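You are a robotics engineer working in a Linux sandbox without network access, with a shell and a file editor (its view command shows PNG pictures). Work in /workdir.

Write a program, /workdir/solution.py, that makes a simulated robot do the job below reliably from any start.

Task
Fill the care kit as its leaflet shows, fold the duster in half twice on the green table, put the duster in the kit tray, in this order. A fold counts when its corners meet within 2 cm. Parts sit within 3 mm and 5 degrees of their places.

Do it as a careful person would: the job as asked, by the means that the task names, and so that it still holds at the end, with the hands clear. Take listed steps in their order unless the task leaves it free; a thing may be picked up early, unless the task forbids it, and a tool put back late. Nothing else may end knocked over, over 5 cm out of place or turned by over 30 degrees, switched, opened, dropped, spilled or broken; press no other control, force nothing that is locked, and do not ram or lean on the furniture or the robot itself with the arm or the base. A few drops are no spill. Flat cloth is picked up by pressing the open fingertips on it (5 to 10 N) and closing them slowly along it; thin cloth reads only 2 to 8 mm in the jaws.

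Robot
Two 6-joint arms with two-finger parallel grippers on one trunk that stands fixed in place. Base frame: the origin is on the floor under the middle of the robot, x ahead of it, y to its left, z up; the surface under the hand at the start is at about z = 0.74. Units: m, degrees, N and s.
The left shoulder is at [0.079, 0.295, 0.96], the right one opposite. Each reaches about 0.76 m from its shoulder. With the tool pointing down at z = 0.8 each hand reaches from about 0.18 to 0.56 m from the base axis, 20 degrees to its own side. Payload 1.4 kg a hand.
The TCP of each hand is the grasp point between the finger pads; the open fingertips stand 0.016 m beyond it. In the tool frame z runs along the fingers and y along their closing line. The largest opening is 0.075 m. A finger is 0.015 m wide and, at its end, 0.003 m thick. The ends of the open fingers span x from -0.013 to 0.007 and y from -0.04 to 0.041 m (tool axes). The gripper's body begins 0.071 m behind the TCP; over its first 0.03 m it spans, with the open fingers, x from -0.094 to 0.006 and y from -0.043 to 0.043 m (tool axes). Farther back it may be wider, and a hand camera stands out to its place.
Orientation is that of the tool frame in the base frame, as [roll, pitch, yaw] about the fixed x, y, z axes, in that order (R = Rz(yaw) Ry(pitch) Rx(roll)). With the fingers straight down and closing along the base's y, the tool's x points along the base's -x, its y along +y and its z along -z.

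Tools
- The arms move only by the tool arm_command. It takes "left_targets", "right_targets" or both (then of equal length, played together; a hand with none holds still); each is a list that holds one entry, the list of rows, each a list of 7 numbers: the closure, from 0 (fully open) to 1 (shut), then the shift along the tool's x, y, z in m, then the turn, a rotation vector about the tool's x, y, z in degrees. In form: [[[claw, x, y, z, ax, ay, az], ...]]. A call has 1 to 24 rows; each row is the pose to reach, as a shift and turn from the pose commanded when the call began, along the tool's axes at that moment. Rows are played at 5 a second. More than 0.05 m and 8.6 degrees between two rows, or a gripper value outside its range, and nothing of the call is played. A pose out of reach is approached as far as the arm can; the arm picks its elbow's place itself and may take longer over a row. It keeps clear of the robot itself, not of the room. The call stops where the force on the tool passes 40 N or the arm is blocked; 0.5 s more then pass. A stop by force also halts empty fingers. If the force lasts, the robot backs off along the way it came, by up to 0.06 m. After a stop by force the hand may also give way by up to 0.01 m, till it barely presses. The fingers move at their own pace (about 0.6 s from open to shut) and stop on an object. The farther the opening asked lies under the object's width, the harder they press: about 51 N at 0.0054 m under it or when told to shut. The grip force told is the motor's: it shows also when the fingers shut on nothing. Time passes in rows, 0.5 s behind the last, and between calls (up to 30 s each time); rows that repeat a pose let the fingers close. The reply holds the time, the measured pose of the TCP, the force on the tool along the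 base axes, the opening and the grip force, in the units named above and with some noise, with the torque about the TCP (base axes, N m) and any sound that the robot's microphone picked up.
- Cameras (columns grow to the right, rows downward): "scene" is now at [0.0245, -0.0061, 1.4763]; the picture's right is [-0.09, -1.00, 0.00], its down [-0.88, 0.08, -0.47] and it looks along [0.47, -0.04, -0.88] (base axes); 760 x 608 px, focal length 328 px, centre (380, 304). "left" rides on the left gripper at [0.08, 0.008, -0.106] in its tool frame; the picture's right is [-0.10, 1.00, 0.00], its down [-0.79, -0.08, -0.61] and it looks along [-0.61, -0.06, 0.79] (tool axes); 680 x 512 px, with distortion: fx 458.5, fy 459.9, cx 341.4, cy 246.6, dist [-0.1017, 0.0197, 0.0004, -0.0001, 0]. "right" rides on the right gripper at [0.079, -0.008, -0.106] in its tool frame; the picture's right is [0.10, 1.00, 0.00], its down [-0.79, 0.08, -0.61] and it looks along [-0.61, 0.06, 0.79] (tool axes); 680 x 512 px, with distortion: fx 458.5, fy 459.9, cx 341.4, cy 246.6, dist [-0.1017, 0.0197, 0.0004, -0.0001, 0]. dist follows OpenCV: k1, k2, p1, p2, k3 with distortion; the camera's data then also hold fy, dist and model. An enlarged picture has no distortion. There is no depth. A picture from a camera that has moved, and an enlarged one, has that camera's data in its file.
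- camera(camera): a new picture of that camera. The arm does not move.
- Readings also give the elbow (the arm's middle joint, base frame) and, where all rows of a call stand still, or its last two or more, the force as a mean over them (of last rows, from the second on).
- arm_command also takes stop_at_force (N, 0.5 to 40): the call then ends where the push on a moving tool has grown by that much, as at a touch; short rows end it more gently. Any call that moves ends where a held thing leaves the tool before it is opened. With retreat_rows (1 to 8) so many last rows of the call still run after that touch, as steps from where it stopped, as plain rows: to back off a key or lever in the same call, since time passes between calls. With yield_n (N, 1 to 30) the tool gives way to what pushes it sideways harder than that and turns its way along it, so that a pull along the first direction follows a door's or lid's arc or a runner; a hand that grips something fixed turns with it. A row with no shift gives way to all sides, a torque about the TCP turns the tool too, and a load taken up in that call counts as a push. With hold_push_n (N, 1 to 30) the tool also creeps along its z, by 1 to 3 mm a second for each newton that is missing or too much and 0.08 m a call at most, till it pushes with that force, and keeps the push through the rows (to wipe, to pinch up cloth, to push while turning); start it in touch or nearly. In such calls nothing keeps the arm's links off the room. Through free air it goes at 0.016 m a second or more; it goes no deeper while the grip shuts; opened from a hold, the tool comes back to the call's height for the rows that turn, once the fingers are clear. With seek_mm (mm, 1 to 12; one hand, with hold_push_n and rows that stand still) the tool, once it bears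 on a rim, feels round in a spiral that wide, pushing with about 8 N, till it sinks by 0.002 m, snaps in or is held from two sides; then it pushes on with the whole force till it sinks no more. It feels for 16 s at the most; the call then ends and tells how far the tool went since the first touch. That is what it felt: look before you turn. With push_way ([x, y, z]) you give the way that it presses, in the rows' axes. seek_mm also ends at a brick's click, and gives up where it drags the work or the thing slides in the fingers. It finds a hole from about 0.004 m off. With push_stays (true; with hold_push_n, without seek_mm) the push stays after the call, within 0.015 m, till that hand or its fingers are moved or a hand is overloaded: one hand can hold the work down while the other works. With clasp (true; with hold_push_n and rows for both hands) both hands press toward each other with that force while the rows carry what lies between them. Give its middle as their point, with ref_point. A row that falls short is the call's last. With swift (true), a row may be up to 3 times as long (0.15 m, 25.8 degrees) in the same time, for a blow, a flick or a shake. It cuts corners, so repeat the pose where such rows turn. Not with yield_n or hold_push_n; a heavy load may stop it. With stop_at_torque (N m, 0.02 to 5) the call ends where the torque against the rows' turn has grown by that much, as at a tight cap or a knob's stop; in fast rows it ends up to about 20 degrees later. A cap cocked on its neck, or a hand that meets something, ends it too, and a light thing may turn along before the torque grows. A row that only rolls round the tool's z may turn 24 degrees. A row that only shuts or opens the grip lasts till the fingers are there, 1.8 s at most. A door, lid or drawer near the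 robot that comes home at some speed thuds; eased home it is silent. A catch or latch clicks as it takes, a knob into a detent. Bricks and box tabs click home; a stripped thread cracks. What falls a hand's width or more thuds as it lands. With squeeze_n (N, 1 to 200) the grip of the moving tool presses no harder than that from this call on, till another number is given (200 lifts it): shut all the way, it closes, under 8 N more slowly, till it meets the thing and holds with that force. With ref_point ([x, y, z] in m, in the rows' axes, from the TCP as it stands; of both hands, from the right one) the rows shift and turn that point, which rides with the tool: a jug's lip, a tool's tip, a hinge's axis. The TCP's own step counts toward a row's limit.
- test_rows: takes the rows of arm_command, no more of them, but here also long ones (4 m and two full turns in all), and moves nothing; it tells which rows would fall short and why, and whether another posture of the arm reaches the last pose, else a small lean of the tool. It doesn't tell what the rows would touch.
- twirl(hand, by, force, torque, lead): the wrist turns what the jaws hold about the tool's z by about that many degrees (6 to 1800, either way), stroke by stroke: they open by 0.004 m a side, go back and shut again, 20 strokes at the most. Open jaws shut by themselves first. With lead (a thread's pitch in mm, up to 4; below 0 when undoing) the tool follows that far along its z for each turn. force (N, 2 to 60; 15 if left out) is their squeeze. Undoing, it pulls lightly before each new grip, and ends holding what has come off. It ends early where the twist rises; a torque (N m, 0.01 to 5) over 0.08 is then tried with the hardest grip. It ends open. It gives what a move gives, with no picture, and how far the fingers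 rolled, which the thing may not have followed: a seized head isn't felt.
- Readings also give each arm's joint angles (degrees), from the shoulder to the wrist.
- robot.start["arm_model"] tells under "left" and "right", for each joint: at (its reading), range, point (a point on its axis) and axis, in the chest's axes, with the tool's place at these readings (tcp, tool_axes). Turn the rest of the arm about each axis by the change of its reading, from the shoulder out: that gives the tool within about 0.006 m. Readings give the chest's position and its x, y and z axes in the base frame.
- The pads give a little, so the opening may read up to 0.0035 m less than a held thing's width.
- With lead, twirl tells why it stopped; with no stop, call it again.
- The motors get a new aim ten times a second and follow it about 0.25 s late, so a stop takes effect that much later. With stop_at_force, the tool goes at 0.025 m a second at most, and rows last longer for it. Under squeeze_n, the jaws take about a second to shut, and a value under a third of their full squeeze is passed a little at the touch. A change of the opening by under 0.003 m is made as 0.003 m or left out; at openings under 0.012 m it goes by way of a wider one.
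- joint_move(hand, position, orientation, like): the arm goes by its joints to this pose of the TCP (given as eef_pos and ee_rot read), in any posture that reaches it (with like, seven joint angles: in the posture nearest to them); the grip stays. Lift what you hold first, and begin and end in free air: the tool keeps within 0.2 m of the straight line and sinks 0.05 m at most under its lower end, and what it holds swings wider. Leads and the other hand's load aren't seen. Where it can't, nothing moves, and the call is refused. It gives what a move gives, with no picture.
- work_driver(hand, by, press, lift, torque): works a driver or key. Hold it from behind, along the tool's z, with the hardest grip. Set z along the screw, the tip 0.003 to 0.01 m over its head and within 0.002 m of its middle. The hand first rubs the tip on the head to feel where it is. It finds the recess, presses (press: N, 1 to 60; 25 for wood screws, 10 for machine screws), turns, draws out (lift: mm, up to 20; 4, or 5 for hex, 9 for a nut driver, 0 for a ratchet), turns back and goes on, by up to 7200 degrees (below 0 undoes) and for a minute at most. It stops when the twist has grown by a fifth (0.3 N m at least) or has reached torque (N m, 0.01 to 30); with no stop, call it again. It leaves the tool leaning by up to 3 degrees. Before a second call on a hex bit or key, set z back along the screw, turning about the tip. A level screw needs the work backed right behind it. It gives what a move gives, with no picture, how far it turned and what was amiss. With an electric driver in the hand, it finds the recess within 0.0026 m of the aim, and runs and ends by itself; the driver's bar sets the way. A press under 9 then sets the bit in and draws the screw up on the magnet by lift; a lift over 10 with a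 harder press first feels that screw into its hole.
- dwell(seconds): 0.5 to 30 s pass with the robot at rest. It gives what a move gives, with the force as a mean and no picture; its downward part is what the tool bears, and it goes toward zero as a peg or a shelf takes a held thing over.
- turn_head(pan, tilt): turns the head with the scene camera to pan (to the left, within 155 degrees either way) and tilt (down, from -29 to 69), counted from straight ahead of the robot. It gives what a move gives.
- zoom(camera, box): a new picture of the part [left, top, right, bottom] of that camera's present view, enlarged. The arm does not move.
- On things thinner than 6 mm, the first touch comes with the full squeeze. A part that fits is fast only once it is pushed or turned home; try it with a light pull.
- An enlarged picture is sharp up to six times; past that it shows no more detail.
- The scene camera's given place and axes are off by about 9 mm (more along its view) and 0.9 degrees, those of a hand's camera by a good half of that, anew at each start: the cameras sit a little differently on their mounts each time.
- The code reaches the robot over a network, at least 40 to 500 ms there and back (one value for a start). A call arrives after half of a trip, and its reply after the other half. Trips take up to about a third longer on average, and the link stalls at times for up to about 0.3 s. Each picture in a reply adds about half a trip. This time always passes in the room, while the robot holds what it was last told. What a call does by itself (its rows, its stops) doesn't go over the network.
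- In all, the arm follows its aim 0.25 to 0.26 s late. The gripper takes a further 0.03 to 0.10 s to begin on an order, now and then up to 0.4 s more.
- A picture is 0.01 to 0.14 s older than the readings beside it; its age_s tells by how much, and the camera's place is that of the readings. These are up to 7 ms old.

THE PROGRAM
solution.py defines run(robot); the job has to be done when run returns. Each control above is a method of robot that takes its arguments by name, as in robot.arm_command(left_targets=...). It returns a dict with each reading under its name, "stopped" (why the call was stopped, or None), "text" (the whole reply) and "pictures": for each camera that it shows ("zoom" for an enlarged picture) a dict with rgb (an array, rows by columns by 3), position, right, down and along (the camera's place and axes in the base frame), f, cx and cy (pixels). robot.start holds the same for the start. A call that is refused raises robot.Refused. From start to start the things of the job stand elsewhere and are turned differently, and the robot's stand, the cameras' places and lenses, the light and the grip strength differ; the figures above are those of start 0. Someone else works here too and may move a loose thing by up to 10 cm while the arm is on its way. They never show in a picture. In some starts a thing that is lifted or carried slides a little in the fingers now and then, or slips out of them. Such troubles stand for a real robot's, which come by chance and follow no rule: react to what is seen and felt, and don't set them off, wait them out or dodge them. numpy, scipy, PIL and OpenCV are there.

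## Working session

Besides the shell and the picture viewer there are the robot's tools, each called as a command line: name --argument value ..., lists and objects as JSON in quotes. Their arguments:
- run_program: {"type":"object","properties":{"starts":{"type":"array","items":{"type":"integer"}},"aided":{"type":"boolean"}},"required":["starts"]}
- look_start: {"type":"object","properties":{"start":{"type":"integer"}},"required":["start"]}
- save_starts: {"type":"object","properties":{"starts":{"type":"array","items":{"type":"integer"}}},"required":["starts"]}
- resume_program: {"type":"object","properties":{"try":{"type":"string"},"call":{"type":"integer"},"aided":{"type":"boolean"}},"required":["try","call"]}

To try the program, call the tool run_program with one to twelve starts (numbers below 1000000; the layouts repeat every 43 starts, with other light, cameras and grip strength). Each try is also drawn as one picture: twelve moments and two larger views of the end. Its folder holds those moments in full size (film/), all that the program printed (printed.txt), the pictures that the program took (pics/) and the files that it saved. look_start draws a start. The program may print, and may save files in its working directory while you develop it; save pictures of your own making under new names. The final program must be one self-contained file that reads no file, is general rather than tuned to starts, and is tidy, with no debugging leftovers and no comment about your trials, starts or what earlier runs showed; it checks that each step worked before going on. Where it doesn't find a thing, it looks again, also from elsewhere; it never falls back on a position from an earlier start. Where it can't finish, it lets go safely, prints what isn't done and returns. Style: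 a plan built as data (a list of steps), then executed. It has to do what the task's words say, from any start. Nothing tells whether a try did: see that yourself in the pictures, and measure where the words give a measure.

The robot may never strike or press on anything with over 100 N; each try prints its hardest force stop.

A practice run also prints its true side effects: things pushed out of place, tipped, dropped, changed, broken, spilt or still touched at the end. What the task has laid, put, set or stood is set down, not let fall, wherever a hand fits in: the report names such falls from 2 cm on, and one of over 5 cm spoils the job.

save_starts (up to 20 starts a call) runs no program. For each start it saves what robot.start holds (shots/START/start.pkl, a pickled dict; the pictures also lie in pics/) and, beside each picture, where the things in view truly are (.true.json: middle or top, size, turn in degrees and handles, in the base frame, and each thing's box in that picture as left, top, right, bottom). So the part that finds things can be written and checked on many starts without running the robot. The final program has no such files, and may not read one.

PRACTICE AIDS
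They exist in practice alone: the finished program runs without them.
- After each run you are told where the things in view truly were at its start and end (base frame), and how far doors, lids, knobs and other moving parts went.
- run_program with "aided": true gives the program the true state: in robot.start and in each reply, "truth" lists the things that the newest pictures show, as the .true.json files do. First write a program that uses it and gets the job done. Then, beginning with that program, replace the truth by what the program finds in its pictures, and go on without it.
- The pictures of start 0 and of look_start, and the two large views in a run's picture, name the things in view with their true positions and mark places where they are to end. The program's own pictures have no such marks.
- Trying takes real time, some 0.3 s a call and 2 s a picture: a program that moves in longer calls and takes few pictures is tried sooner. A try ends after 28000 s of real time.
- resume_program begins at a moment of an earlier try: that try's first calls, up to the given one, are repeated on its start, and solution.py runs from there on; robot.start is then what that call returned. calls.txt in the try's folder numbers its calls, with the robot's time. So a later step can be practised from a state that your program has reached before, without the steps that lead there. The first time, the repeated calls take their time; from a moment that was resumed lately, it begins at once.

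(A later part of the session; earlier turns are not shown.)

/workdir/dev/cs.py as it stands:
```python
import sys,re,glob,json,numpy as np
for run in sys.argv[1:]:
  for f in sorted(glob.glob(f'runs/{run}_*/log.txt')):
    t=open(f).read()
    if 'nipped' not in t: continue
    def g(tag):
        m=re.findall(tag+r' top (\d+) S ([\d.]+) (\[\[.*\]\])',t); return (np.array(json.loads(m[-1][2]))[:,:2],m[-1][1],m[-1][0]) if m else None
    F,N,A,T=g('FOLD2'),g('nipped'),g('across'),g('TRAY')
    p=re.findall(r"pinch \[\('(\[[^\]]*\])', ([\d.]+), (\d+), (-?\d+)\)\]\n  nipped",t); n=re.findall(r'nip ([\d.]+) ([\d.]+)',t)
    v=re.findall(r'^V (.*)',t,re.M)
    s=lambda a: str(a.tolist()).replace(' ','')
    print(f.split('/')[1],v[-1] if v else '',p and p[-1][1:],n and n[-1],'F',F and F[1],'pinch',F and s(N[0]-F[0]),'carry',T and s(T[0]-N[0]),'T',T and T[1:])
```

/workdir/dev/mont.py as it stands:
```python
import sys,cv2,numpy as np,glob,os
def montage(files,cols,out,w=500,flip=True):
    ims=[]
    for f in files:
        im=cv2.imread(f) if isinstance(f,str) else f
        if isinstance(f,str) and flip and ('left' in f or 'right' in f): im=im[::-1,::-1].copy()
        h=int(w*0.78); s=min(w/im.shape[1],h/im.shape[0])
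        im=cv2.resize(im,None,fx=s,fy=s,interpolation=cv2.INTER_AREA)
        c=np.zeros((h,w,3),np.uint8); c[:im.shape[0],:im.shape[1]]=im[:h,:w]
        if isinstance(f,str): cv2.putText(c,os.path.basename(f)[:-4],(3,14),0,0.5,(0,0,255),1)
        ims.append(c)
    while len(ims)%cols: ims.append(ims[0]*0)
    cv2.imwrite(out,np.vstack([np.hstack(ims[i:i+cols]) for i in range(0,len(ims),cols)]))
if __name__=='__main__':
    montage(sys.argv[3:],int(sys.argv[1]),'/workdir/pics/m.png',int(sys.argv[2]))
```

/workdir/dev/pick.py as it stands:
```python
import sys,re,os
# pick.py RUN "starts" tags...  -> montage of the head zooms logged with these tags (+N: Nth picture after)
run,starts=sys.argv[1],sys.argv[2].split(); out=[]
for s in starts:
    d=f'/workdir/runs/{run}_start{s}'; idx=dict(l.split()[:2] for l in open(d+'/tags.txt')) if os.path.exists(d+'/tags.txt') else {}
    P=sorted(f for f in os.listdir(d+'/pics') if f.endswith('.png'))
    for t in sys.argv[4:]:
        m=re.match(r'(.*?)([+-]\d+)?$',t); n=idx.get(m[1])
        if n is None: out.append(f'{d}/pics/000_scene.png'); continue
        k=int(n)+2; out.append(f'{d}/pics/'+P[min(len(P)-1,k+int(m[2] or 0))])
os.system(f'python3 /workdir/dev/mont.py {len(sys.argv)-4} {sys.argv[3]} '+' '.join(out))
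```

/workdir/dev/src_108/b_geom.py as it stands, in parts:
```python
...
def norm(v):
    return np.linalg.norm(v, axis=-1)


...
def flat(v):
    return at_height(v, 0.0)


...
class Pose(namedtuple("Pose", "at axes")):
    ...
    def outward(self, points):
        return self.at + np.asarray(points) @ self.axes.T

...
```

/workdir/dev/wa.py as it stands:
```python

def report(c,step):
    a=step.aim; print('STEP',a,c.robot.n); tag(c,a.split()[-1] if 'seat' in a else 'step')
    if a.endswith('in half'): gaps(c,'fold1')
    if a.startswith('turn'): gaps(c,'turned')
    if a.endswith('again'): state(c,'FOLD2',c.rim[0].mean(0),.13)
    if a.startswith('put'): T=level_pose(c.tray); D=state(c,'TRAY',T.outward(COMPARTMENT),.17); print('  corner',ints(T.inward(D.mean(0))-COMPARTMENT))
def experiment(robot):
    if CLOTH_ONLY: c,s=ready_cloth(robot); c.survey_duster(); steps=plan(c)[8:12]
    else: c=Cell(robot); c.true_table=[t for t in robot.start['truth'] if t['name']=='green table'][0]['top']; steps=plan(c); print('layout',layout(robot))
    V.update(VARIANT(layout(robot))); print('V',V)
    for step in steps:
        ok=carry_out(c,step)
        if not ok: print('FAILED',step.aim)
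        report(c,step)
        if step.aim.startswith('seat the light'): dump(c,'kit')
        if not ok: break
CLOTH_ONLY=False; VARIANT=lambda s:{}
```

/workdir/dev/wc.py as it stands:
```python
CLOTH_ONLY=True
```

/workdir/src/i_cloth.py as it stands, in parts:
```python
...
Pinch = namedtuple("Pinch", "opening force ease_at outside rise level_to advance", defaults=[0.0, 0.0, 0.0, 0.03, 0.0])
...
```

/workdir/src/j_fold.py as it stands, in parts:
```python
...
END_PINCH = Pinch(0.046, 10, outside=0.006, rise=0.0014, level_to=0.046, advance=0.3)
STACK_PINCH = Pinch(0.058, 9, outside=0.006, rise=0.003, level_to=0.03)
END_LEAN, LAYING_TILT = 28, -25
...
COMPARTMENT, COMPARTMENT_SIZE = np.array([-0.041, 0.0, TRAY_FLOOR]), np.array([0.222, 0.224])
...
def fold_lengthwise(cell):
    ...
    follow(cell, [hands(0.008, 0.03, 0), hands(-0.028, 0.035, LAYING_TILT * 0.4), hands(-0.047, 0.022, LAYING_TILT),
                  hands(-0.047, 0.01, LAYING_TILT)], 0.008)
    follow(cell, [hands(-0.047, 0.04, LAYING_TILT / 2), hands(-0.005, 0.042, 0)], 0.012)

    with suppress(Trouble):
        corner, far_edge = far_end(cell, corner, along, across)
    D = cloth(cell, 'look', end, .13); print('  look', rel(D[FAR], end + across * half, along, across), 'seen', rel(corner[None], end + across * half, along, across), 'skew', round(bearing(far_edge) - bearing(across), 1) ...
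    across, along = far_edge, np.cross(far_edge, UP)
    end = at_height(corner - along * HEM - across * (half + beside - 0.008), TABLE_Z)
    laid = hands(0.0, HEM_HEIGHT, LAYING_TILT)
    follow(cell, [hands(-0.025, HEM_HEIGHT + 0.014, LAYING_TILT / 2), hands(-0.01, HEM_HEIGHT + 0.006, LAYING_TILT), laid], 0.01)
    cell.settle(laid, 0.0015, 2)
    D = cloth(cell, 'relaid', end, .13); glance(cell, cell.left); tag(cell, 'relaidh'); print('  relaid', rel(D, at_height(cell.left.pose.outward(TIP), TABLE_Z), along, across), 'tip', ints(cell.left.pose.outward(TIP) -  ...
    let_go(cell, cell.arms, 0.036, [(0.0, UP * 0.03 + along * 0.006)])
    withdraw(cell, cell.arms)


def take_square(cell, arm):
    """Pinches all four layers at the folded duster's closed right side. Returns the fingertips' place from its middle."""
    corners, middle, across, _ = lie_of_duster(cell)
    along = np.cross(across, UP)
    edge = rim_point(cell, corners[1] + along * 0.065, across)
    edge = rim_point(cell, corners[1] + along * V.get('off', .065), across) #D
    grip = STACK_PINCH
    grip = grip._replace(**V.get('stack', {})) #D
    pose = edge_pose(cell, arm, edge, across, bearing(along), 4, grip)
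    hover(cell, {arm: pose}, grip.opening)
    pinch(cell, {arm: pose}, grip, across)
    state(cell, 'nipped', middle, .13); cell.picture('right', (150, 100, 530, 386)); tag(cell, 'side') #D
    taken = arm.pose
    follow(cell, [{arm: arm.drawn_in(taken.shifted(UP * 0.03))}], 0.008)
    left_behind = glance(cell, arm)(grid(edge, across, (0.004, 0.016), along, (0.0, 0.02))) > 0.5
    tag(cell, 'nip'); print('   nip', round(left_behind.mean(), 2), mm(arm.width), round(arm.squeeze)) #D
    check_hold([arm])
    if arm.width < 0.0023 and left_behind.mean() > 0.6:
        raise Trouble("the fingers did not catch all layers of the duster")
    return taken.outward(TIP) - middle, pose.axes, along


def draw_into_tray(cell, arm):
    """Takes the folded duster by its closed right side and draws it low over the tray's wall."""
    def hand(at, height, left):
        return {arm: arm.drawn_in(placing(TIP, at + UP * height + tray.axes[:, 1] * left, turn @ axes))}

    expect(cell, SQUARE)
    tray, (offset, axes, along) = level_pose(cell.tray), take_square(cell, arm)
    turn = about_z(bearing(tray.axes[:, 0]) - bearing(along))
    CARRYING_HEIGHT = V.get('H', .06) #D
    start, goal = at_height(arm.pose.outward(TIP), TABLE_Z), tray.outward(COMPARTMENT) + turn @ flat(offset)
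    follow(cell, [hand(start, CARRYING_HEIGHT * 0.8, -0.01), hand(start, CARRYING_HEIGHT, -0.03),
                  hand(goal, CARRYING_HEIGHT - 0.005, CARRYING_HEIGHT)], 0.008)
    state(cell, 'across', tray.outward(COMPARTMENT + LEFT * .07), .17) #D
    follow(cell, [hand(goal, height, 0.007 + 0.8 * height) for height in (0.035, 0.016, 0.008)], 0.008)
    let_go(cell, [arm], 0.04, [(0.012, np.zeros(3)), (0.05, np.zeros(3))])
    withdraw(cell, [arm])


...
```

View /workdir/pics/m.png

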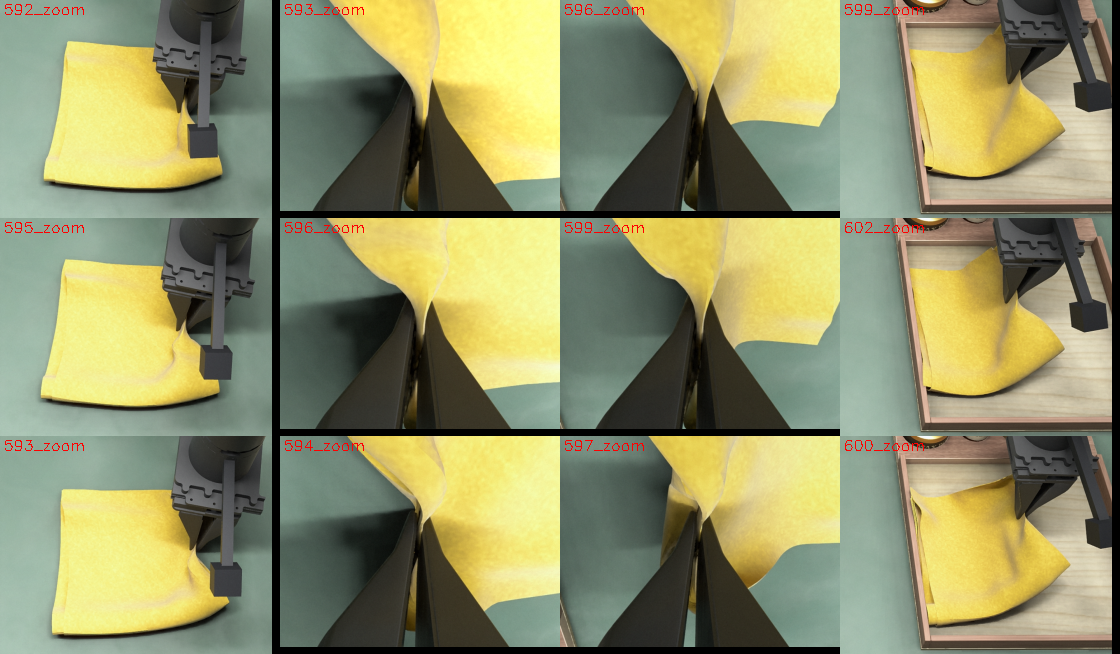

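```bash
cd /workdir && python3 - <<'E'
p='src/j_fold.py'; s=open(p).read()
s=s.replace("STACK_PINCH = Pinch(0.058, 9, outside=0.006, rise=0.003, level_to=0.03)","STACK_PINCH = Pinch(0.058, 9, outside=0.006, rise=0.003, level_to=0.02, advance=0.5)")
s=s.replace("along * 0.065, across)","along * 0.075, across)").replace("V.get('off', .065)","V.get('off', .075)")
open(p,'w').write(s)
E
./mk.sh dev/ka.py dev/cb.py dev/wa.py dev/wc.py
```

```text
(no output)
```

run_program --starts '[14,28,10,22,0,9]' --aided true

```text
start 14: the program ran to its end; ended at 218 s after 166 calls; force stops 0; side effects: none; picture: runs/122_start14/film.png
truly, at the start (base frame, m): polish tin middle [0.423, 0.418, 0.755], turned 28.0 degrees; oil bottle middle [0.679, 0.383, 0.779], turned -144.0 degrees; buffing brush middle [0.544, 0.39, 0.759], turned 39.0 degrees; filler stick middle [0.738, 0.304, 0.765], turned 170.0 degrees; filler stick middle [0.523, 0.318, 0.765], turned 159.0 degrees; duster middle [0.537, 0.109, 0.74], its own corners [[0.358, 0.264, 0.741], [0.383, -0.058, 0.741], [0.705, -0.04, 0.741], [0.68, 0.282, 0.741]], 100% lying open; green table top [0.635, 0.03, 0.74], turned -90.0 degrees; kit tray top [0.489, -0.236, 0.745], turned -90.0 degrees; kit tray middle [0.53, -0.236, 0.753], turned -90.0 degrees
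truly, at the end (base frame, m): polish tin middle [0.423, 0.418, 0.755], turned 28.0 degrees; oil bottle middle [0.679, 0.383, 0.779], turned -144.0 degrees; buffing brush middle [0.544, 0.39, 0.759], turned 39.0 degrees; filler stick middle [0.738, 0.304, 0.765], turned 170.0 degrees; filler stick middle [0.523, 0.318, 0.765], turned 159.0 degrees; duster middle [0.49, -0.212, 0.751], its own corners [[0.584, -0.16, 0.752], [0.573, -0.144, 0.746], [0.58, -0.146, 0.746], [0.579, -0.156, 0.748]], 26% lying open; green table top [0.635, 0.03, 0.74], turned -90.0 degrees; kit tray top [0.489, -0.236, 0.745], turned -90.0 degrees

start 28: the program ran to its end; ended at 225 s after 160 calls; force stops 0; side effects: none; picture: runs/122_start28/film.png
truly, at the start (base frame, m): polish tin middle [0.632, 0.287, 0.755], turned 166.0 degrees; oil bottle middle [0.336, 0.251, 0.779], turned -75.0 degrees; buffing brush middle [0.282, 0.401, 0.759], turned -177.0 degrees; filler stick middle [0.551, 0.331, 0.765], turned 133.0 degrees; filler stick middle [0.334, 0.373, 0.765], turned -18.0 degrees; duster middle [0.435, 0.049, 0.74], its own corners [[0.238, 0.181, 0.741], [0.303, -0.136, 0.741], [0.621, -0.077, 0.741], [0.556, 0.239, 0.741]], 100% lying open; green table top [0.535, -0.02, 0.74], turned -90.0 degrees; kit tray top [0.389, -0.286, 0.745], turned -90.0 degrees; kit tray middle [0.43, -0.286, 0.753], turned -90.0 degrees
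truly, at the end (base frame, m): polish tin middle [0.632, 0.287, 0.755], turned 166.0 degrees; oil bottle middle [0.336, 0.251, 0.779], turned -75.0 degrees; buffing brush middle [0.282, 0.401, 0.759], turned -177.0 degrees; filler stick middle [0.551, 0.331, 0.765], turned 133.0 degrees; filler stick middle [0.334, 0.373, 0.765], turned -18.0 degrees; duster middle [0.39, -0.265, 0.75], its own corners [[0.457, -0.176, 0.748], [0.469, -0.209, 0.746], [0.462, -0.191, 0.746], [0.474, -0.189, 0.75]], 27% lying open; green table top [0.535, -0.02, 0.74], turned -90.0 degrees; kit tray top [0.389, -0.286, 0.745], turned -90.0 degrees

start 10: the program ran to its end; ended at 227 s after 164 calls; force stops 0; side effects: none; picture: runs/122_start10/film.png
truly, at the start (base frame, m): polish tin middle [0.428, 0.342, 0.755], turned -80.0 degrees; oil bottle middle [0.648, 0.422, 0.779], turned -50.0 degrees; buffing brush middle [0.514, 0.308, 0.759], turned -131.0 degrees; filler stick middle [0.561, 0.388, 0.765], turned 73.0 degrees; filler stick middle [0.338, 0.396, 0.765], turned 82.0 degrees; duster middle [0.489, 0.084, 0.74], its own corners [[0.312, 0.242, 0.741], [0.333, -0.081, 0.741], [0.655, -0.067, 0.741], [0.635, 0.256, 0.741]], 100% lying open; green table top [0.585, 0.03, 0.74], turned -90.0 degrees; kit tray top [0.439, -0.236, 0.745], turned -90.0 degrees; kit tray middle [0.48, -0.236, 0.753], turned -90.0 degrees
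truly, at the end (base frame, m): polish tin middle [0.428, 0.342, 0.755], turned -80.0 degrees; oil bottle middle [0.648, 0.422, 0.779], turned -50.0 degrees; buffing brush middle [0.514, 0.308, 0.759], turned -131.0 degrees; filler stick middle [0.561, 0.388, 0.765], turned 73.0 degrees; filler stick middle [0.338, 0.396, 0.765], turned 82.0 degrees; duster middle [0.432, -0.211, 0.751], its own corners [[0.512, -0.144, 0.75], [0.51, -0.139, 0.746], [0.516, -0.14, 0.746], [0.513, -0.141, 0.748]], 25% lying open; green table top [0.585, 0.03, 0.74], turned -90.0 degrees; kit tray top [0.439, -0.236, 0.745], turned -90.0 degrees

start 22: the program ran to its end; ended at 219 s after 165 calls; force stops 0; side effects: none; picture: runs/122_start22/film.png
truly, at the start (base frame, m): polish tin middle [0.339, 0.359, 0.755], turned -154.0 degrees; oil bottle middle [0.567, 0.349, 0.779], turned 108.0 degrees; buffing brush middle [0.57, 0.228, 0.759], turned -84.0 degrees; filler stick middle [0.458, 0.405, 0.765], turned 178.0 degrees; filler stick middle [0.417, 0.304, 0.765], turned 162.0 degrees; duster middle [0.378, 0.077, 0.74], its own corners [[0.201, 0.235, 0.741], [0.221, -0.088, 0.741], [0.544, -0.074, 0.741], [0.524, 0.248, 0.741]], 100% lying open; green table top [0.485, 0.03, 0.74], turned -90.0 degrees; kit tray top [0.339, -0.236, 0.745], turned -90.0 degrees; kit tray middle [0.38, -0.236, 0.753], turned -90.0 degrees; care kit leaflet middle [0.682, -0.091, 0.873], turned -87.0 degrees
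truly, at the end (base frame, m): polish tin middle [0.339, 0.359, 0.755], turned -154.0 degrees; oil bottle middle [0.567, 0.349, 0.779], turned 108.0 degrees; buffing brush middle [0.57, 0.228, 0.759], turned -84.0 degrees; filler stick middle [0.458, 0.405, 0.765], turned 178.0 degrees; filler stick middle [0.417, 0.304, 0.765], turned 162.0 degrees; duster middle [0.33, -0.21, 0.75], its own corners [[0.406, -0.138, 0.749], [0.404, -0.131, 0.746], [0.408, -0.135, 0.746], [0.407, -0.137, 0.748]], 26% lying open; green table top [0.485, 0.03, 0.74], turned -90.0 degrees; kit tray top [0.339, -0.236, 0.745], turned -90.0 degrees

start 0: the program ran to its end; ended at 215 s after 164 calls; force stops 0; side effects: none; picture: runs/122_start0/film.png
truly, at the start (base frame, m): polish tin middle [0.356, 0.335, 0.755], turned 120.0 degrees; oil bottle middle [0.445, 0.283, 0.779], turned 68.0 degrees; buffing brush middle [0.637, 0.288, 0.759], turned 42.0 degrees; filler stick middle [0.701, 0.227, 0.765], turned -64.0 degrees; filler stick middle [0.264, 0.264, 0.765], turned -78.0 degrees; duster middle [0.423, 0.032, 0.74], its own corners [[0.253, 0.196, 0.741], [0.262, -0.128, 0.741], [0.585, -0.125, 0.741], [0.576, 0.198, 0.741]], 100% lying open; green table top [0.535, -0.02, 0.74], turned -90.0 degrees; kit tray top [0.389, -0.286, 0.745], turned -90.0 degrees; kit tray middle [0.43, -0.286, 0.753], turned -90.0 degrees
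truly, at the end (base frame, m): polish tin middle [0.356, 0.335, 0.755], turned 120.0 degrees; oil bottle middle [0.445, 0.283, 0.779], turned 68.0 degrees; buffing brush middle [0.637, 0.288, 0.759], turned 42.0 degrees; filler stick middle [0.701, 0.227, 0.765], turned -64.0 degrees; filler stick middle [0.264, 0.264, 0.765], turned -78.0 degrees; duster middle [0.386, -0.258, 0.75], its own corners [[0.466, -0.196, 0.749], [0.462, -0.177, 0.746], [0.466, -0.186, 0.746], [0.467, -0.192, 0.748]], 26% lying open; green table top [0.535, -0.02, 0.74], turned -90.0 degrees; kit tray top [0.389, -0.286, 0.745], turned -90.0 degrees

start 9: the program ran to its end; ended at 262 s after 178 calls; force stops 0; side effects: none; picture: runs/122_start9/film.png
truly, at the start (base frame, m): polish tin middle [0.685, 0.394, 0.755], turned -11.0 degrees; oil bottle middle [0.376, 0.381, 0.779], turned -39.0 degrees; buffing brush middle [0.436, 0.351, 0.759], turned -90.0 degrees; filler stick middle [0.611, 0.43, 0.765], turned 170.0 degrees; filler stick middle [0.433, 0.45, 0.765], turned 130.0 degrees; duster middle [0.51, 0.149, 0.74], its own corners [[0.331, 0.304, 0.741], [0.356, -0.019, 0.741], [0.679, 0.001, 0.741], [0.653, 0.323, 0.741]], 100% lying open; green table top [0.585, 0.08, 0.74], turned -90.0 degrees; kit tray top [0.439, -0.186, 0.745], turned -90.0 degrees; kit tray middle [0.48, -0.186, 0.753], turned -90.0 degrees
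truly, at the end (base frame, m): polish tin middle [0.685, 0.394, 0.755], turned -11.0 degrees; oil bottle middle [0.376, 0.381, 0.779], turned -39.0 degrees; buffing brush middle [0.436, 0.351, 0.759], turned -90.0 degrees; filler stick middle [0.611, 0.43, 0.765], turned 170.0 degrees; filler stick middle [0.433, 0.45, 0.765], turned 130.0 degrees; duster middle [0.428, -0.178, 0.75], its own corners [[0.508, -0.11, 0.75], [0.504, -0.101, 0.746], [0.509, -0.103, 0.746], [0.507, -0.11, 0.748]], 26% lying open; green table top [0.585, 0.08, 0.74], turned -90.0 degrees; kit tray top [0.439, -0.186, 0.745], turned -90.0 degrees
```

```bash
cd /workdir; python3 dev/cs.py 122; grep -h "Trouble\|FAILED\|FOLD2\|TRAY\|real" runs/122_*/log.txt; python3 dev/pick.py 122 "14 28 10 22 0 9" 200 FOLD2 side nip across TRAY
```

```text
122_start0 {} ('8.5', '31', '12') ('0.0', '4.7') F 12.4 pinch [[3,4],[2,5],[3,3]] carry [[-11,21],[-10,13],[-8,8]] T ('19.6', '29')
122_start10 {} ('2.2', '58', '7') ('0.0', '2.2') F 14.6 pinch [[0,4],[0,4],[0,5]] carry [[-10,11],[-8,8],[-6,2]] T ('6.9', '47')
122_start14 {} ('3.4', '44', '8') ('0.0', '3.4') F 10.2 pinch [[-9,17],[-10,17],[-9,14]] carry [[-4,4],[-2,2],[-1,-3]] T ('20.3', '35')
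122_start22 {} ('5.6', '34', '10') ('0.0', '2.6') F 9.4 pinch [[3,4],[3,4],[2,4]] carry [[-8,10],[-7,6],[-6,1]] T ('7.9', '37')
122_start28 {} ('3.1', '60', '7') ('0.0', '2.9') F 42.6 pinch [[-1,9],[0,8],[0,8]] carry [[-6,-4],[2,-8],[3,-10]] T ('35.2', '32')
122_start9 {} ('3.4', '58', '9') ('0.0', '3.2') F 6.7 pinch [[-1,5],[-1,5],[0,5]] carry [[-4,5],[-3,3],[-4,1]] T ('10.6', '32')
  FOLD2 top 21 S 12.4 [[4,-6,-5],[8,-8,-5],[6,-7,-3]]
  TRAY top 29 S 19.6 [[-4,19,-3],[0,10,-3],[1,4,-1]]
real 621
  FOLD2 top 40 S 14.6 [[8,-10,-3],[12,-8,-2],[7,-4,-2]]
  TRAY top 47 S 6.9 [[-2,5,-4],[4,4,-4],[1,3,-2]]
real 658
  FOLD2 top 25 S 10.2 [[2,-5,-5],[8,-5,-4],[5,-7,-3]]
  TRAY top 35 S 20.3 [[-11,16,-6],[-4,14,-6],[-5,4,-4]]
real 628
  FOLD2 top 23 S 9.4 [[3,-7,-3],[6,-7,-2],[5,-4,-2]]
  TRAY top 37 S 7.9 [[-2,7,-3],[2,3,-3],[1,1,-1]]
real 648
  FOLD2 top 28 S 42.6 [[19,-38,-3],[3,-15,-3],[14,-11,3]]
  TRAY top 32 S 35.2 [[12,-33,-2],[5,-15,-2],[17,-13,2]]
real 654
  FOLD2 top 25 S 6.7 [[1,-1,-3],[5,-1,-2],[3,-6,0]]
  TRAY top 32 S 10.6 [[-4,9,-4],[1,7,-4],[-1,0,-2]]
real 729
```

View /workdir/pics/m.png

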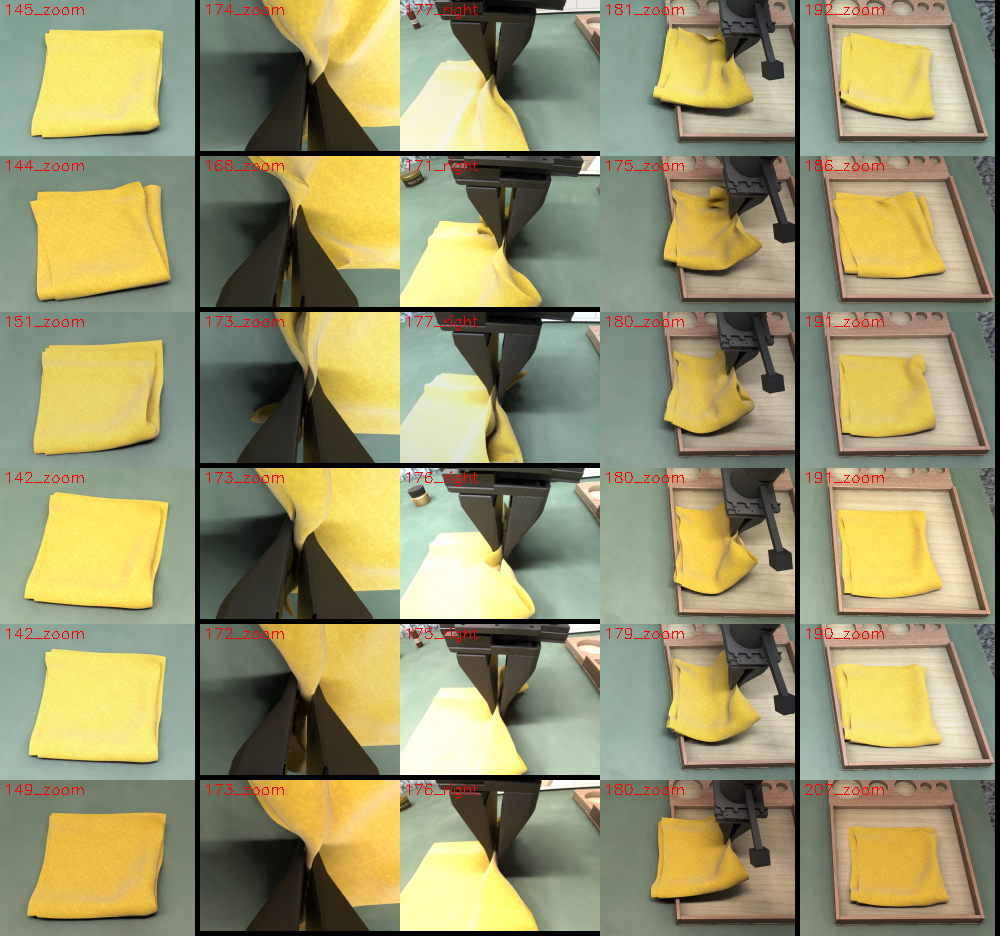

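```bash
cd /workdir; for r in 066 068 069 070 071 072 073; do for f in runs/${r}_*/log.txt; do [ -f $f ] && echo "$(echo $f | cut -d/ -f2) $(grep -m1 "^V\|^{" $f | cut -c1-70) $(grep "FOLD2\|nipped\|TRAY" $f | sed 's/top [0-9]*//; s/  */ /g' | tr '\n' ' ')"; done; done; sed -n '/STEP turn/,/STEP fold the duster in half again/p' runs/122_start28/log.txt; python3 dev/pick.py 122 "28 0" 250 turned pinched leftlift0 rightlift0 regrip look relaid FOLD2; python3 - <<'E'
E
```

```text
066_start0   FOLD2 S 9.4 [[1,5,7],[3,0,1],[6,1,2],[4,-4,5]]   nipped S 56.3 flat 56.0 [[0,0,0],[52,7,-8],[54,6,-8],[56,3,-5]] 
066_start10   FOLD2 S 14.9 [[-2,2,15],[1,0,1],[5,0,2],[0,0,9]]   nipped S 16.9 flat 9.4 [[0,0,0],[1,9,-14],[5,8,-14],[0,6,-4]] 
066_start14   FOLD2 S 108.5 [[-87,6,5],[8,-6,1],[19,-16,2],[0,31,4]]   nipped S 66.5 flat 65.0 [[0,0,0],[45,25,-14],[56,33,-14],[6,21,-14]] 
066_start28   FOLD2 S 56.7 [[-32,35,15],[2,-2,1],[11,1,2],[-1,28,7]]   nipped S 26.9 flat 26.0 [[0,0,0],[15,-13,-9],[24,-9,-8],[14,13,-2]] 
066_start29   FOLD2 S 13.9 [[-4,7,12],[0,-1,1],[2,1,2],[-1,-3,9]]   nipped S 23.5 flat 20.8 [[0,0,0],[14,14,-12],[12,17,-11],[14,5,-5]] 
066_start8   FOLD2 S 7.9 [[0,3,8],[-2,1,1],[1,1,2],[0,-4,7]]   nipped S 80.0 flat 80.0 [[0,0,0],[74,11,-3],[77,10,-3],[80,2,2]] 
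068_start0 V {'end': {'rise': 0.0015}, 'Z': 0.022, 'H': 0.15, 'probe': 1}  FOLD2 S 52.8 [[-27,15,-8],[-19,44,-8],[-23,48,-1]]  nipped S 56.5 [[-30,15,-3],[-23,45,-3],[-27,50,4]]  TRAY S 81.9 [[-78,24,-1],[-19,52,0],[-23,50,8]] 
068_start10 V {'end': {'rise': 0.0025}, 'Z': 0.028, 'H': 0.11, 'probe': 1}  FOLD2 S 29.3 [[-11,-5,-2],[-17,7,-2],[5,-12,2]]  nipped S 32.8 [[-8,1,-1],[-14,12,-1],[13,-6,4]]  TRAY S 51.3 [[-36,22,-4],[-33,24,-3],[11,3,4]] 
068_start14 V {'end': {'rise': 0.0015}, 'Z': 0.022, 'H': 0.13, 'probe': 1}  FOLD2 S 40.3 [[1,-13,-35],[-12,16,-35],[10,-5,-15]]  nipped S 37.0 [[-7,-12,-21],[-17,16,-21],[11,-6,-11]]  TRAY S 23.3 [[-7,-10,-15],[-11,13,-15],[-10,2,-10]] 
068_start22 V {'end': {'rise': 0.0025}, 'Z': 0.022, 'H': 0.13, 'probe': 1}  fold_lengthwise(c); print(shape(c)); state(c,'FOLD2',c.rim[0].mean(0),.13) 
068_start28 V {'end': {'rise': 0.0015}, 'Z': 0.016, 'H': 0.15, 'probe': 1}  FOLD2 S 17.7 [[-3,-16,-6],[-10,-1,-6],[4,-7,3]]  nipped S 25.7 [[-10,2,-7],[-18,17,-7],[2,5,-1]]  TRAY S 61.9 [[-44,-20,-2],[-20,-5,-3],[14,1,3]] 
068_start9 V {'end': {'rise': 0.0025}, 'Z': 0.028, 'H': 0.13, 'probe': 1}  FOLD2 S 16.2 [[-8,-4,-3],[-9,2,-2],[5,-6,-3]]  nipped S 16.7 [[-6,0,-3],[-7,6,-2],[7,-3,-3]]  TRAY S 17.5 [[-15,6,-1],[-15,9,-1],[-2,-1,-1]] 
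069_start0 V {'pull': 0.001, 'sq': 200, 'along': -0.04, 'H': 0.07}  FOLD2 S 10.0 [[-4,-5,-4],[-3,-5,-3],[6,-5,-3]]  nipped S 11.0 [[-5,-3,-4],[-4,-2,-3],[6,-3,-3]]  TRAY S 16.6 [[-15,5,-5],[-13,5,-4],[-1,3,-4]] 
069_start10 V {'pull': 0.001, 'sq': 200, 'along': 0, 'H': 0.07}  FOLD2 S 28.6 [[1,-12,-12],[-16,11,-12],[3,1,-6]]  nipped S 29.2 [[6,-6,-15],[-12,17,-15],[3,4,-11]]  TRAY S 32.2 [[-20,12,-6],[-18,26,-6],[-2,7,-1]] 
069_start14 V {'pull': 0.001, 'sq': 20, 'along': 0, 'H': 0.07}  FOLD2 S 16.1 [[1,8,-13],[2,8,-12],[6,-7,-10]]  nipped S 55.2 [[-18,51,-11],[-17,51,-10],[-12,29,-8]]  TRAY S 207.3 [[-136,156,-12],[-133,151,-11],[-33,45,0]] 
069_start22 V {'pull': 0.003, 'sq': 20, 'along': 0.04, 'H': 0.07}  FOLD2 S 11.4 [[-8,0,-3],[-5,1,-2],[3,-3,-2]]  nipped S 13.6 [[-9,10,-2],[-6,10,-1],[2,6,-1]]  TRAY S 217.0 [[-15,208,-18],[-28,214,-18],[-86,69,-13]] 
069_start28 V {'pull': 0.001, 'sq': 20, 'along': 0.04, 'H': 0.07}  FOLD2 S 31.6 [[19,-24,-8],[6,0,-8],[17,-5,-4]]  nipped S 27.7 [[9,-12,-6],[-3,13,-6],[8,5,-2]]  TRAY S 18.2 [[4,-8,-6],[1,10,-6],[9,-4,-3]] 
069_start9 V {'pull': 0.003, 'sq': 20, 'along': 0.055, 'H': 0.06}  FOLD2 S 50.2 [[-15,14,-2],[-12,12,-2],[-4,-35,-2]]  nipped S 57.1 [[-23,27,0],[-19,23,1],[-12,-29,0]]  TRAY S 51.1 [[-12,23,-21],[-9,22,-21],[-9,-28,-21]] 
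070_start0 V {'mode': 'C', 'H': 0.26}  FOLD2 S 24.3 [[3,-24,-2],[4,-23,-1],[3,-7,-2]]  nipped S 19.3 [[3,-19,-2],[3,-18,-1],[3,-3,-2]]  TRAY S 47.1 [[-14,-38,-2],[-1,-47,-2],[-3,-9,-2]] 
070_start10 V {'mode': 'B', 'H': 0.07}  FOLD2 S 33.0 [[7,-20,-10],[-12,7,-10],[15,-8,1]]  nipped S 34.9 [[6,-20,-11],[-13,7,-11],[15,-10,1]]  TRAY S 31.9 [[14,2,-4],[-1,3,8],[30,-4,10]] 
070_start14 V {'mode': 'A', 'H': 0.12}  FOLD2 S 7.5 [[2,1,-4],[4,0,-4],[4,-6,-2]]  nipped S 10.6 [[0,3,-4],[2,2,-4],[3,-7,-2]]  TRAY S 61.6 [[-47,19,35],[-43,17,35],[-3,4,0]] 
070_start22 V {'mode': 'C', 'H': 0.12}  FOLD2 S 21.3 [[2,-21,-3],[3,-21,-2],[4,-7,-1]]  nipped S 19.5 [[3,-17,-3],[3,-19,-3],[4,-7,-1]]  TRAY S 26.0 [[10,0,-23],[12,-2,-23],[7,-1,-10]] 
070_start28 V {'mode': 'A', 'H': 0.07, 'turn': 15}  FOLD2 S 7.3 [[-3,-2,-4],[-3,-1,-3],[4,-3,-2]]  nipped S 8.3 [[-3,1,-4],[-2,1,-4],[4,-3,-2]]  TRAY S 17.9 [[-13,8,-4],[-8,3,-4],[1,-3,-2]] 
070_start9 V {'mode': 'C', 'H': 0.07}  FOLD2 S 14.2 [[-7,5,-2],[-4,6,-1],[4,-4,-1]]  nipped S 15.8 [[-5,12,-2],[-4,12,-2],[4,-1,-1]]  TRAY S 22.6 [[-13,13,-3],[-11,8,-3],[3,-3,-2]] 
071_start0 V {'adv': 0.5, 'H': 0.07, 'adv2': 0.5, 'off': 0.015}  FOLD2 S 15.7 [[6,-3,-11],[10,-5,-11],[3,-7,-1]]  nipped S 12.8 [[3,-1,-9],[6,-4,-9],[-1,-8,1]]  TRAY S 21.7 [[-11,5,8],[2,5,-4],[3,-2,-7]] 
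071_start10 V {'adv': 0.5, 'H': 0.055, 'turn': 10}  FOLD2 S 14.0 [[8,-10,-5],[9,-10,-4],[6,-7,-2]]  nipped S 13.2 [[10,-7,-3],[11,-7,-2],[7,-6,0]]  TRAY S 12.4 [[10,-2,-4],[9,-8,-3],[8,-6,-1]] 
071_start14 V {'adv': 0.5, 'H': 0.055, 'adv2': 0.5}  FOLD2 S 12.1 [[7,-5,-4],[9,-7,-4],[5,-10,-2]]  nipped S 11.0 [[7,-2,-4],[9,-5,-4],[4,-9,-2]]  TRAY S 33.0 [[-10,14,14],[-5,9,13],[8,-4,-7]] 
071_start22 V {'adv': 0.25, 'H': 0.055, 'off': 0.015}  FOLD2 S 6.5 [[3,0,-3],[6,0,-2],[4,-5,-1]]  nipped S 9.1 [[3,2,-3],[4,0,-3],[2,-7,-2]]  TRAY S 17.1 [[2,5,-2],[5,-4,-1],[3,-12,0]] 
071_start28 V {'adv': 0.5, 'lift': 1, 'H': 0.07, 'turn': -10} _lengthwise(c); print(shape(c)); state(c,'FOLD2',c.rim[0].mean(0),.13) 
071_start9 V {'adv': 0.25, 'lift': 1, 'H': 0.045}  FOLD2 S 15.6 [[8,-7,-3],[13,-8,-3],[7,-12,2]]  nipped S 13.3 [[9,-3,-3],[12,-5,-3],[6,-11,2]]  TRAY S 28.4 [[-6,11,11],[2,8,4],[8,-10,-2]] 
072_start0 V {'adv': 0.3, 'out': 0.004, 'H': 0.07, 'adv2': 0.3, 'off': 0.07}  FOLD2 S 9.1 [[3,-2,-5],[7,-3,-5],[7,-5,-3]]  nipped S 7.7 [[3,3,-3],[7,1,-3],[6,-2,-1]]  TRAY S 20.0 [[-13,14,-6],[-9,13,-6],[-3,0,-4]] 
072_start10 V {'adv': 0.3, 'out': 0.007, 'H': 0.055, 'off': 0.07, 'adv2': 0.3}  FOLD2 S 10.8 [[4,-8,-3],[8,-7,-2],[3,-7,-1]]  nipped S 9.2 [[5,0,-3],[9,0,-2],[4,0,-1]]  TRAY S 11.2 [[-1,10,-5],[2,9,-5],[-4,4,-3]] 
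072_start14 V {'adv': 0.3, 'out': 0.007, 'H': 0.055, 'adv2': 0.3, 'off': 0.045}  FOLD2 S 15.2 [[4,4,-5],[5,3,-5],[10,-9,0]]  nipped S 15.8 [[1,6,-4],[2,4,-4],[9,-7,0]]  TRAY S 105.0 [[-86,60,-5],[-79,59,15],[-12,10,2]] 
072_start22 V {'adv': 0.3, 'out': 0.004, 'H': 0.055, 'off': 0.045}  FOLD2 S 29.2 [[6,16,-10],[-8,25,-10],[9,3,-1]]  nipped S 25.6 [[11,13,-9],[-3,21,-9],[11,2,1]]  TRAY S 27.3 [[26,-8,-2],[19,-2,-1],[17,-15,8]] 
072_start28 V {'adv': 0.3, 'out': 0.007, 'H': 0.07, 'off': 0.045, 'adv2': 0.5}  FOLD2 S 16.6 [[5,-3,-13],[4,6,-13],[-1,-7,-4]]  nipped S 17.7 [[6,-4,-10],[4,5,-10],[1,-10,-1]]  TRAY S 19.9 [[0,6,-10],[2,7,-9],[-1,-11,-1]] 
072_start9 V {'adv': 0.3, 'out': 0.01, 'H': 0.055, 'off': 0.03, 'turn': -10, 'adv  FOLD2 S 9.4 [[2,-8,-3],[6,-7,-2],[4,-8,0]]  nipped S 18.1 [[15,0,-3],[18,1,-2],[12,-2,0]]  TRAY S 16.8 [[-4,16,-3],[0,15,-3],[-3,6,-1]] 
073_start14  
STEP turn the duster for its second fold 57
turned GAPS [3,-5] [4,2] angle -4 sides [161,318,160,325] box 168x328 fill 0.91 at 442,0
   shape 0.5 0.5 [167,6] 0.91
   shape 1 0.5 [5,6] 0.91
   bare 0.01
   edge left [-2,-2,1] corner [-1,-2,0]
   edge right [-2,0,1] corner [-1,-2,0]
   bore 9 [[-3.0, 2.0, 11.0], [-2.0, -3.0, 9.0]]
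   pinch [('[15,-2,1]', 3.4, 38, 6), ('[15,-1,-1]', 2.6, 60, 6)]
  pinched far [-15,20] moved [-15,2]
   left behind left 0.0 [36,-2,24]
   left behind right 0.0 [35,-4,22]
  held [[-1,14,1],[-2,8,3]] far [-15,20]
   far edge points 19
  regrip [1.8, 1.7] held [[1,17,13],[2,7,12]] beside 13.7 far [[56,13,1],[39,33,1]]
   far edge points 20
  look [[62,-5,1],[44,16,1]] seen [[60,15,1]] skew 3.4
  relaid [[6,16,40],[28,-15,1],[12,8,1],[7,6,39]] tip [1,0,29] tilt -23
   shape 0.5 0.5 [23,-1] 0.88
STEP fold the duster in half again 121
```

```bash
cd /workdir && python3 - <<'E'
p='src/j_fold.py'; s=open(p).read()
s=s.replace("STACK_PINCH = Pinch(0.058, 9, outside=0.006, rise=0.003, level_to=0.02, advance=0.5)","STACK_PINCH = Pinch(0.058, 10, outside=0.006, rise=0.003)")
s=s.replace("along * 0.075, across)","along * 0.1, across)").replace("V.get('off', .075)","V.get('off', .1)")
s=s.replace("tray.outward(COMPARTMENT) + turn @ flat(offset)","tray.outward(COMPARTMENT + (0.005, -norm(flat(offset)) - 0.003, 0.0))")
s=s.replace("(half + beside - 0.008)","(half + beside - 0.01)")
open(p,'w').write(s)
E
cat > dev/wv.py <<'E'
VARIANT=lambda s:dict(off=.1,stack=dict(force=16 if s in(14,10,0) else 10))
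E
./mk.sh dev/ka.py dev/cb.py dev/wa.py dev/wc.py dev/wv.py; grep -h "pinched far" runs/1[01]*/log.txt runs/122*/log.txt | tr '\n' ' '
```

```text
  pinched far [5,0] moved [-13,-3]   pinched far [3,1] moved [-11,-4]   pinched far [6,-1] moved [-14,-2]   pinched far [4,1] moved [-11,-4]   pinched far [3,0] moved [-12,-3]   pinched far [5,0] moved [-12,-2]   pinched far [4,7] moved [-12,-5]   pinched far [1,2] moved [-10,-7]   pinched far [3,2] moved [-12,0]   pinched far [3,1] moved [-13,-7]   pinched far [4,1] moved [-13,-4]   pinched far [4,1] moved [-12,-4]   pinched far [4,1] moved [-10,-7]   pinched far [6,0] moved [-12,-7]   pinched far [3,1] moved [-9,-2]   pinched far [5,0] moved [-13,-1]   pinched far [4,0] moved [-12,-3]   pinched far [4,1] moved [-12,-2]   pinched far [4,1] moved [-12,-2]   pinched far [6,-1] moved [-11,-6]   pinched far [3,2] moved [-10,-3]   pinched far [-15,20] moved [-15,2]   pinched far [5,0] moved [-10,-7] 
```

run_program --starts '[14,28,10,22,0,9]' --aided true

```text
start 14: the program ran to its end; ended at 229 s after 164 calls; force stops 0; side effects: none; picture: runs/123_start14/film.png
truly, at the start (base frame, m): polish tin middle [0.423, 0.418, 0.755], turned 28.0 degrees; oil bottle middle [0.679, 0.383, 0.779], turned -144.0 degrees; buffing brush middle [0.544, 0.39, 0.759], turned 39.0 degrees; filler stick middle [0.738, 0.304, 0.765], turned 170.0 degrees; filler stick middle [0.523, 0.318, 0.765], turned 159.0 degrees; duster middle [0.537, 0.109, 0.74], its own corners [[0.358, 0.264, 0.741], [0.383, -0.058, 0.741], [0.705, -0.04, 0.741], [0.68, 0.282, 0.741]], 100% lying open; green table top [0.635, 0.03, 0.74], turned -90.0 degrees; kit tray top [0.489, -0.236, 0.745], turned -90.0 degrees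; kit tray middle [0.53, -0.236, 0.753], turned -90.0 degrees
truly, at the end (base frame, m): polish tin middle [0.423, 0.418, 0.755], turned 28.0 degrees; oil bottle middle [0.679, 0.383, 0.779], turned -144.0 degrees; buffing brush middle [0.544, 0.39, 0.759], turned 39.0 degrees; filler stick middle [0.738, 0.304, 0.765], turned 170.0 degrees; filler stick middle [0.523, 0.318, 0.765], turned 159.0 degrees; duster middle [0.467, -0.246, 0.751], its own corners [[0.551, -0.186, 0.75], [0.547, -0.171, 0.746], [0.552, -0.173, 0.746], [0.545, -0.179, 0.747]], 26% lying open; green table top [0.635, 0.03, 0.74], turned -90.0 degrees; kit tray top [0.489, -0.236, 0.745], turned -90.0 degrees

start 28: the program ran to its end; ended at 233 s after 164 calls; force stops 0; side effects: none; picture: runs/123_start28/film.png
truly, at the start (base frame, m): polish tin middle [0.632, 0.287, 0.755], turned 166.0 degrees; oil bottle middle [0.336, 0.251, 0.779], turned -75.0 degrees; buffing brush middle [0.282, 0.401, 0.759], turned -177.0 degrees; filler stick middle [0.551, 0.331, 0.765], turned 133.0 degrees; filler stick middle [0.334, 0.373, 0.765], turned -18.0 degrees; duster middle [0.435, 0.049, 0.74], its own corners [[0.238, 0.181, 0.741], [0.303, -0.136, 0.741], [0.621, -0.077, 0.741], [0.556, 0.239, 0.741]], 100% lying open; green table top [0.535, -0.02, 0.74], turned -90.0 degrees; kit tray top [0.389, -0.286, 0.745], turned -90.0 degrees; kit tray middle [0.43, -0.286, 0.753], turned -90.0 degrees
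truly, at the end (base frame, m): polish tin middle [0.632, 0.287, 0.755], turned 166.0 degrees; oil bottle middle [0.336, 0.251, 0.779], turned -75.0 degrees; buffing brush middle [0.282, 0.401, 0.759], turned -177.0 degrees; filler stick middle [0.551, 0.331, 0.765], turned 133.0 degrees; filler stick middle [0.334, 0.373, 0.765], turned -18.0 degrees; duster middle [0.369, -0.292, 0.75], its own corners [[0.451, -0.227, 0.75], [0.449, -0.221, 0.746], [0.451, -0.221, 0.747], [0.448, -0.225, 0.749]], 25% lying open; green table top [0.535, -0.02, 0.74], turned -90.0 degrees; kit tray top [0.389, -0.286, 0.745], turned -90.0 degrees

start 10: the program ran to its end; ended at 224 s after 166 calls; force stops 0; side effects: none; picture: runs/123_start10/film.png
truly, at the start (base frame, m): polish tin middle [0.428, 0.342, 0.755], turned -80.0 degrees; oil bottle middle [0.648, 0.422, 0.779], turned -50.0 degrees; buffing brush middle [0.514, 0.308, 0.759], turned -131.0 degrees; filler stick middle [0.561, 0.388, 0.765], turned 73.0 degrees; filler stick middle [0.338, 0.396, 0.765], turned 82.0 degrees; duster middle [0.489, 0.084, 0.74], its own corners [[0.312, 0.242, 0.741], [0.333, -0.081, 0.741], [0.655, -0.067, 0.741], [0.635, 0.256, 0.741]], 100% lying open; green table top [0.585, 0.03, 0.74], turned -90.0 degrees; kit tray top [0.439, -0.236, 0.745], turned -90.0 degrees; kit tray middle [0.48, -0.236, 0.753], turned -90.0 degrees
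truly, at the end (base frame, m): polish tin middle [0.428, 0.342, 0.755], turned -80.0 degrees; oil bottle middle [0.648, 0.422, 0.779], turned -50.0 degrees; buffing brush middle [0.514, 0.308, 0.759], turned -131.0 degrees; filler stick middle [0.561, 0.388, 0.765], turned 73.0 degrees; filler stick middle [0.338, 0.396, 0.765], turned 82.0 degrees; duster middle [0.407, -0.248, 0.752], its own corners [[0.483, -0.191, 0.749], [0.479, -0.164, 0.746], [0.484, -0.169, 0.746], [0.481, -0.182, 0.748]], 26% lying open; green table top [0.585, 0.03, 0.74], turned -90.0 degrees; kit tray top [0.439, -0.236, 0.745], turned -90.0 degrees

start 22: the program ran to its end; ended at 222 s after 166 calls; force stops 0; side effects: none; picture: runs/123_start22/film.png
truly, at the start (base frame, m): polish tin middle [0.339, 0.359, 0.755], turned -154.0 degrees; oil bottle middle [0.567, 0.349, 0.779], turned 108.0 degrees; buffing brush middle [0.57, 0.228, 0.759], turned -84.0 degrees; filler stick middle [0.458, 0.405, 0.765], turned 178.0 degrees; filler stick middle [0.417, 0.304, 0.765], turned 162.0 degrees; duster middle [0.378, 0.077, 0.74], its own corners [[0.201, 0.235, 0.741], [0.221, -0.088, 0.741], [0.544, -0.074, 0.741], [0.524, 0.248, 0.741]], 100% lying open; green table top [0.485, 0.03, 0.74], turned -90.0 degrees; kit tray top [0.339, -0.236, 0.745], turned -90.0 degrees; kit tray middle [0.38, -0.236, 0.753], turned -90.0 degrees; care kit leaflet middle [0.682, -0.091, 0.873], turned -87.0 degrees
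truly, at the end (base frame, m): polish tin middle [0.339, 0.359, 0.755], turned -154.0 degrees; oil bottle middle [0.567, 0.349, 0.779], turned 108.0 degrees; buffing brush middle [0.57, 0.228, 0.759], turned -84.0 degrees; filler stick middle [0.458, 0.405, 0.765], turned 178.0 degrees; filler stick middle [0.417, 0.304, 0.765], turned 162.0 degrees; duster middle [0.318, -0.242, 0.751], its own corners [[0.399, -0.177, 0.749], [0.394, -0.166, 0.746], [0.397, -0.167, 0.746], [0.394, -0.169, 0.748]], 25% lying open; green table top [0.485, 0.03, 0.74], turned -90.0 degrees; kit tray top [0.339, -0.236, 0.745], turned -90.0 degrees

start 0: the program ran to its end; ended at 218 s after 172 calls; force stops 0; side effects: none; picture: runs/123_start0/film.png
truly, at the start (base frame, m): polish tin middle [0.356, 0.335, 0.755], turned 120.0 degrees; oil bottle middle [0.445, 0.283, 0.779], turned 68.0 degrees; buffing brush middle [0.637, 0.288, 0.759], turned 42.0 degrees; filler stick middle [0.701, 0.227, 0.765], turned -64.0 degrees; filler stick middle [0.264, 0.264, 0.765], turned -78.0 degrees; duster middle [0.423, 0.032, 0.74], its own corners [[0.253, 0.196, 0.741], [0.262, -0.128, 0.741], [0.585, -0.125, 0.741], [0.576, 0.198, 0.741]], 100% lying open; green table top [0.535, -0.02, 0.74], turned -90.0 degrees; kit tray top [0.389, -0.286, 0.745], turned -90.0 degrees; kit tray middle [0.43, -0.286, 0.753], turned -90.0 degrees
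truly, at the end (base frame, m): polish tin middle [0.356, 0.335, 0.755], turned 120.0 degrees; oil bottle middle [0.445, 0.283, 0.779], turned 68.0 degrees; buffing brush middle [0.637, 0.288, 0.759], turned 42.0 degrees; filler stick middle [0.701, 0.227, 0.765], turned -64.0 degrees; filler stick middle [0.264, 0.264, 0.765], turned -78.0 degrees; duster middle [0.372, -0.291, 0.75], its own corners [[0.454, -0.23, 0.749], [0.454, -0.221, 0.746], [0.457, -0.223, 0.746], [0.454, -0.226, 0.747]], 25% lying open; green table top [0.535, -0.02, 0.74], turned -90.0 degrees; kit tray top [0.389, -0.286, 0.745], turned -90.0 degrees

start 9: the program ran to its end; ended at 247 s after 163 calls; force stops 0; side effects: none; picture: runs/123_start9/film.png
truly, at the start (base frame, m): polish tin middle [0.685, 0.394, 0.755], turned -11.0 degrees; oil bottle middle [0.376, 0.381, 0.779], turned -39.0 degrees; buffing brush middle [0.436, 0.351, 0.759], turned -90.0 degrees; filler stick middle [0.611, 0.43, 0.765], turned 170.0 degrees; filler stick middle [0.433, 0.45, 0.765], turned 130.0 degrees; duster middle [0.51, 0.149, 0.74], its own corners [[0.331, 0.304, 0.741], [0.356, -0.019, 0.741], [0.679, 0.001, 0.741], [0.653, 0.323, 0.741]], 100% lying open; green table top [0.585, 0.08, 0.74], turned -90.0 degrees; kit tray top [0.439, -0.186, 0.745], turned -90.0 degrees; kit tray middle [0.48, -0.186, 0.753], turned -90.0 degrees
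truly, at the end (base frame, m): polish tin middle [0.685, 0.394, 0.755], turned -11.0 degrees; oil bottle middle [0.376, 0.381, 0.779], turned -39.0 degrees; buffing brush middle [0.436, 0.351, 0.759], turned -90.0 degrees; filler stick middle [0.611, 0.43, 0.765], turned 170.0 degrees; filler stick middle [0.433, 0.45, 0.765], turned 130.0 degrees; duster middle [0.418, -0.193, 0.75], its own corners [[0.495, -0.128, 0.752], [0.491, -0.115, 0.746], [0.496, -0.117, 0.746], [0.491, -0.119, 0.748]], 25% lying open; green table top [0.585, 0.08, 0.74], turned -90.0 degrees; kit tray top [0.439, -0.186, 0.745], turned -90.0 degrees
```

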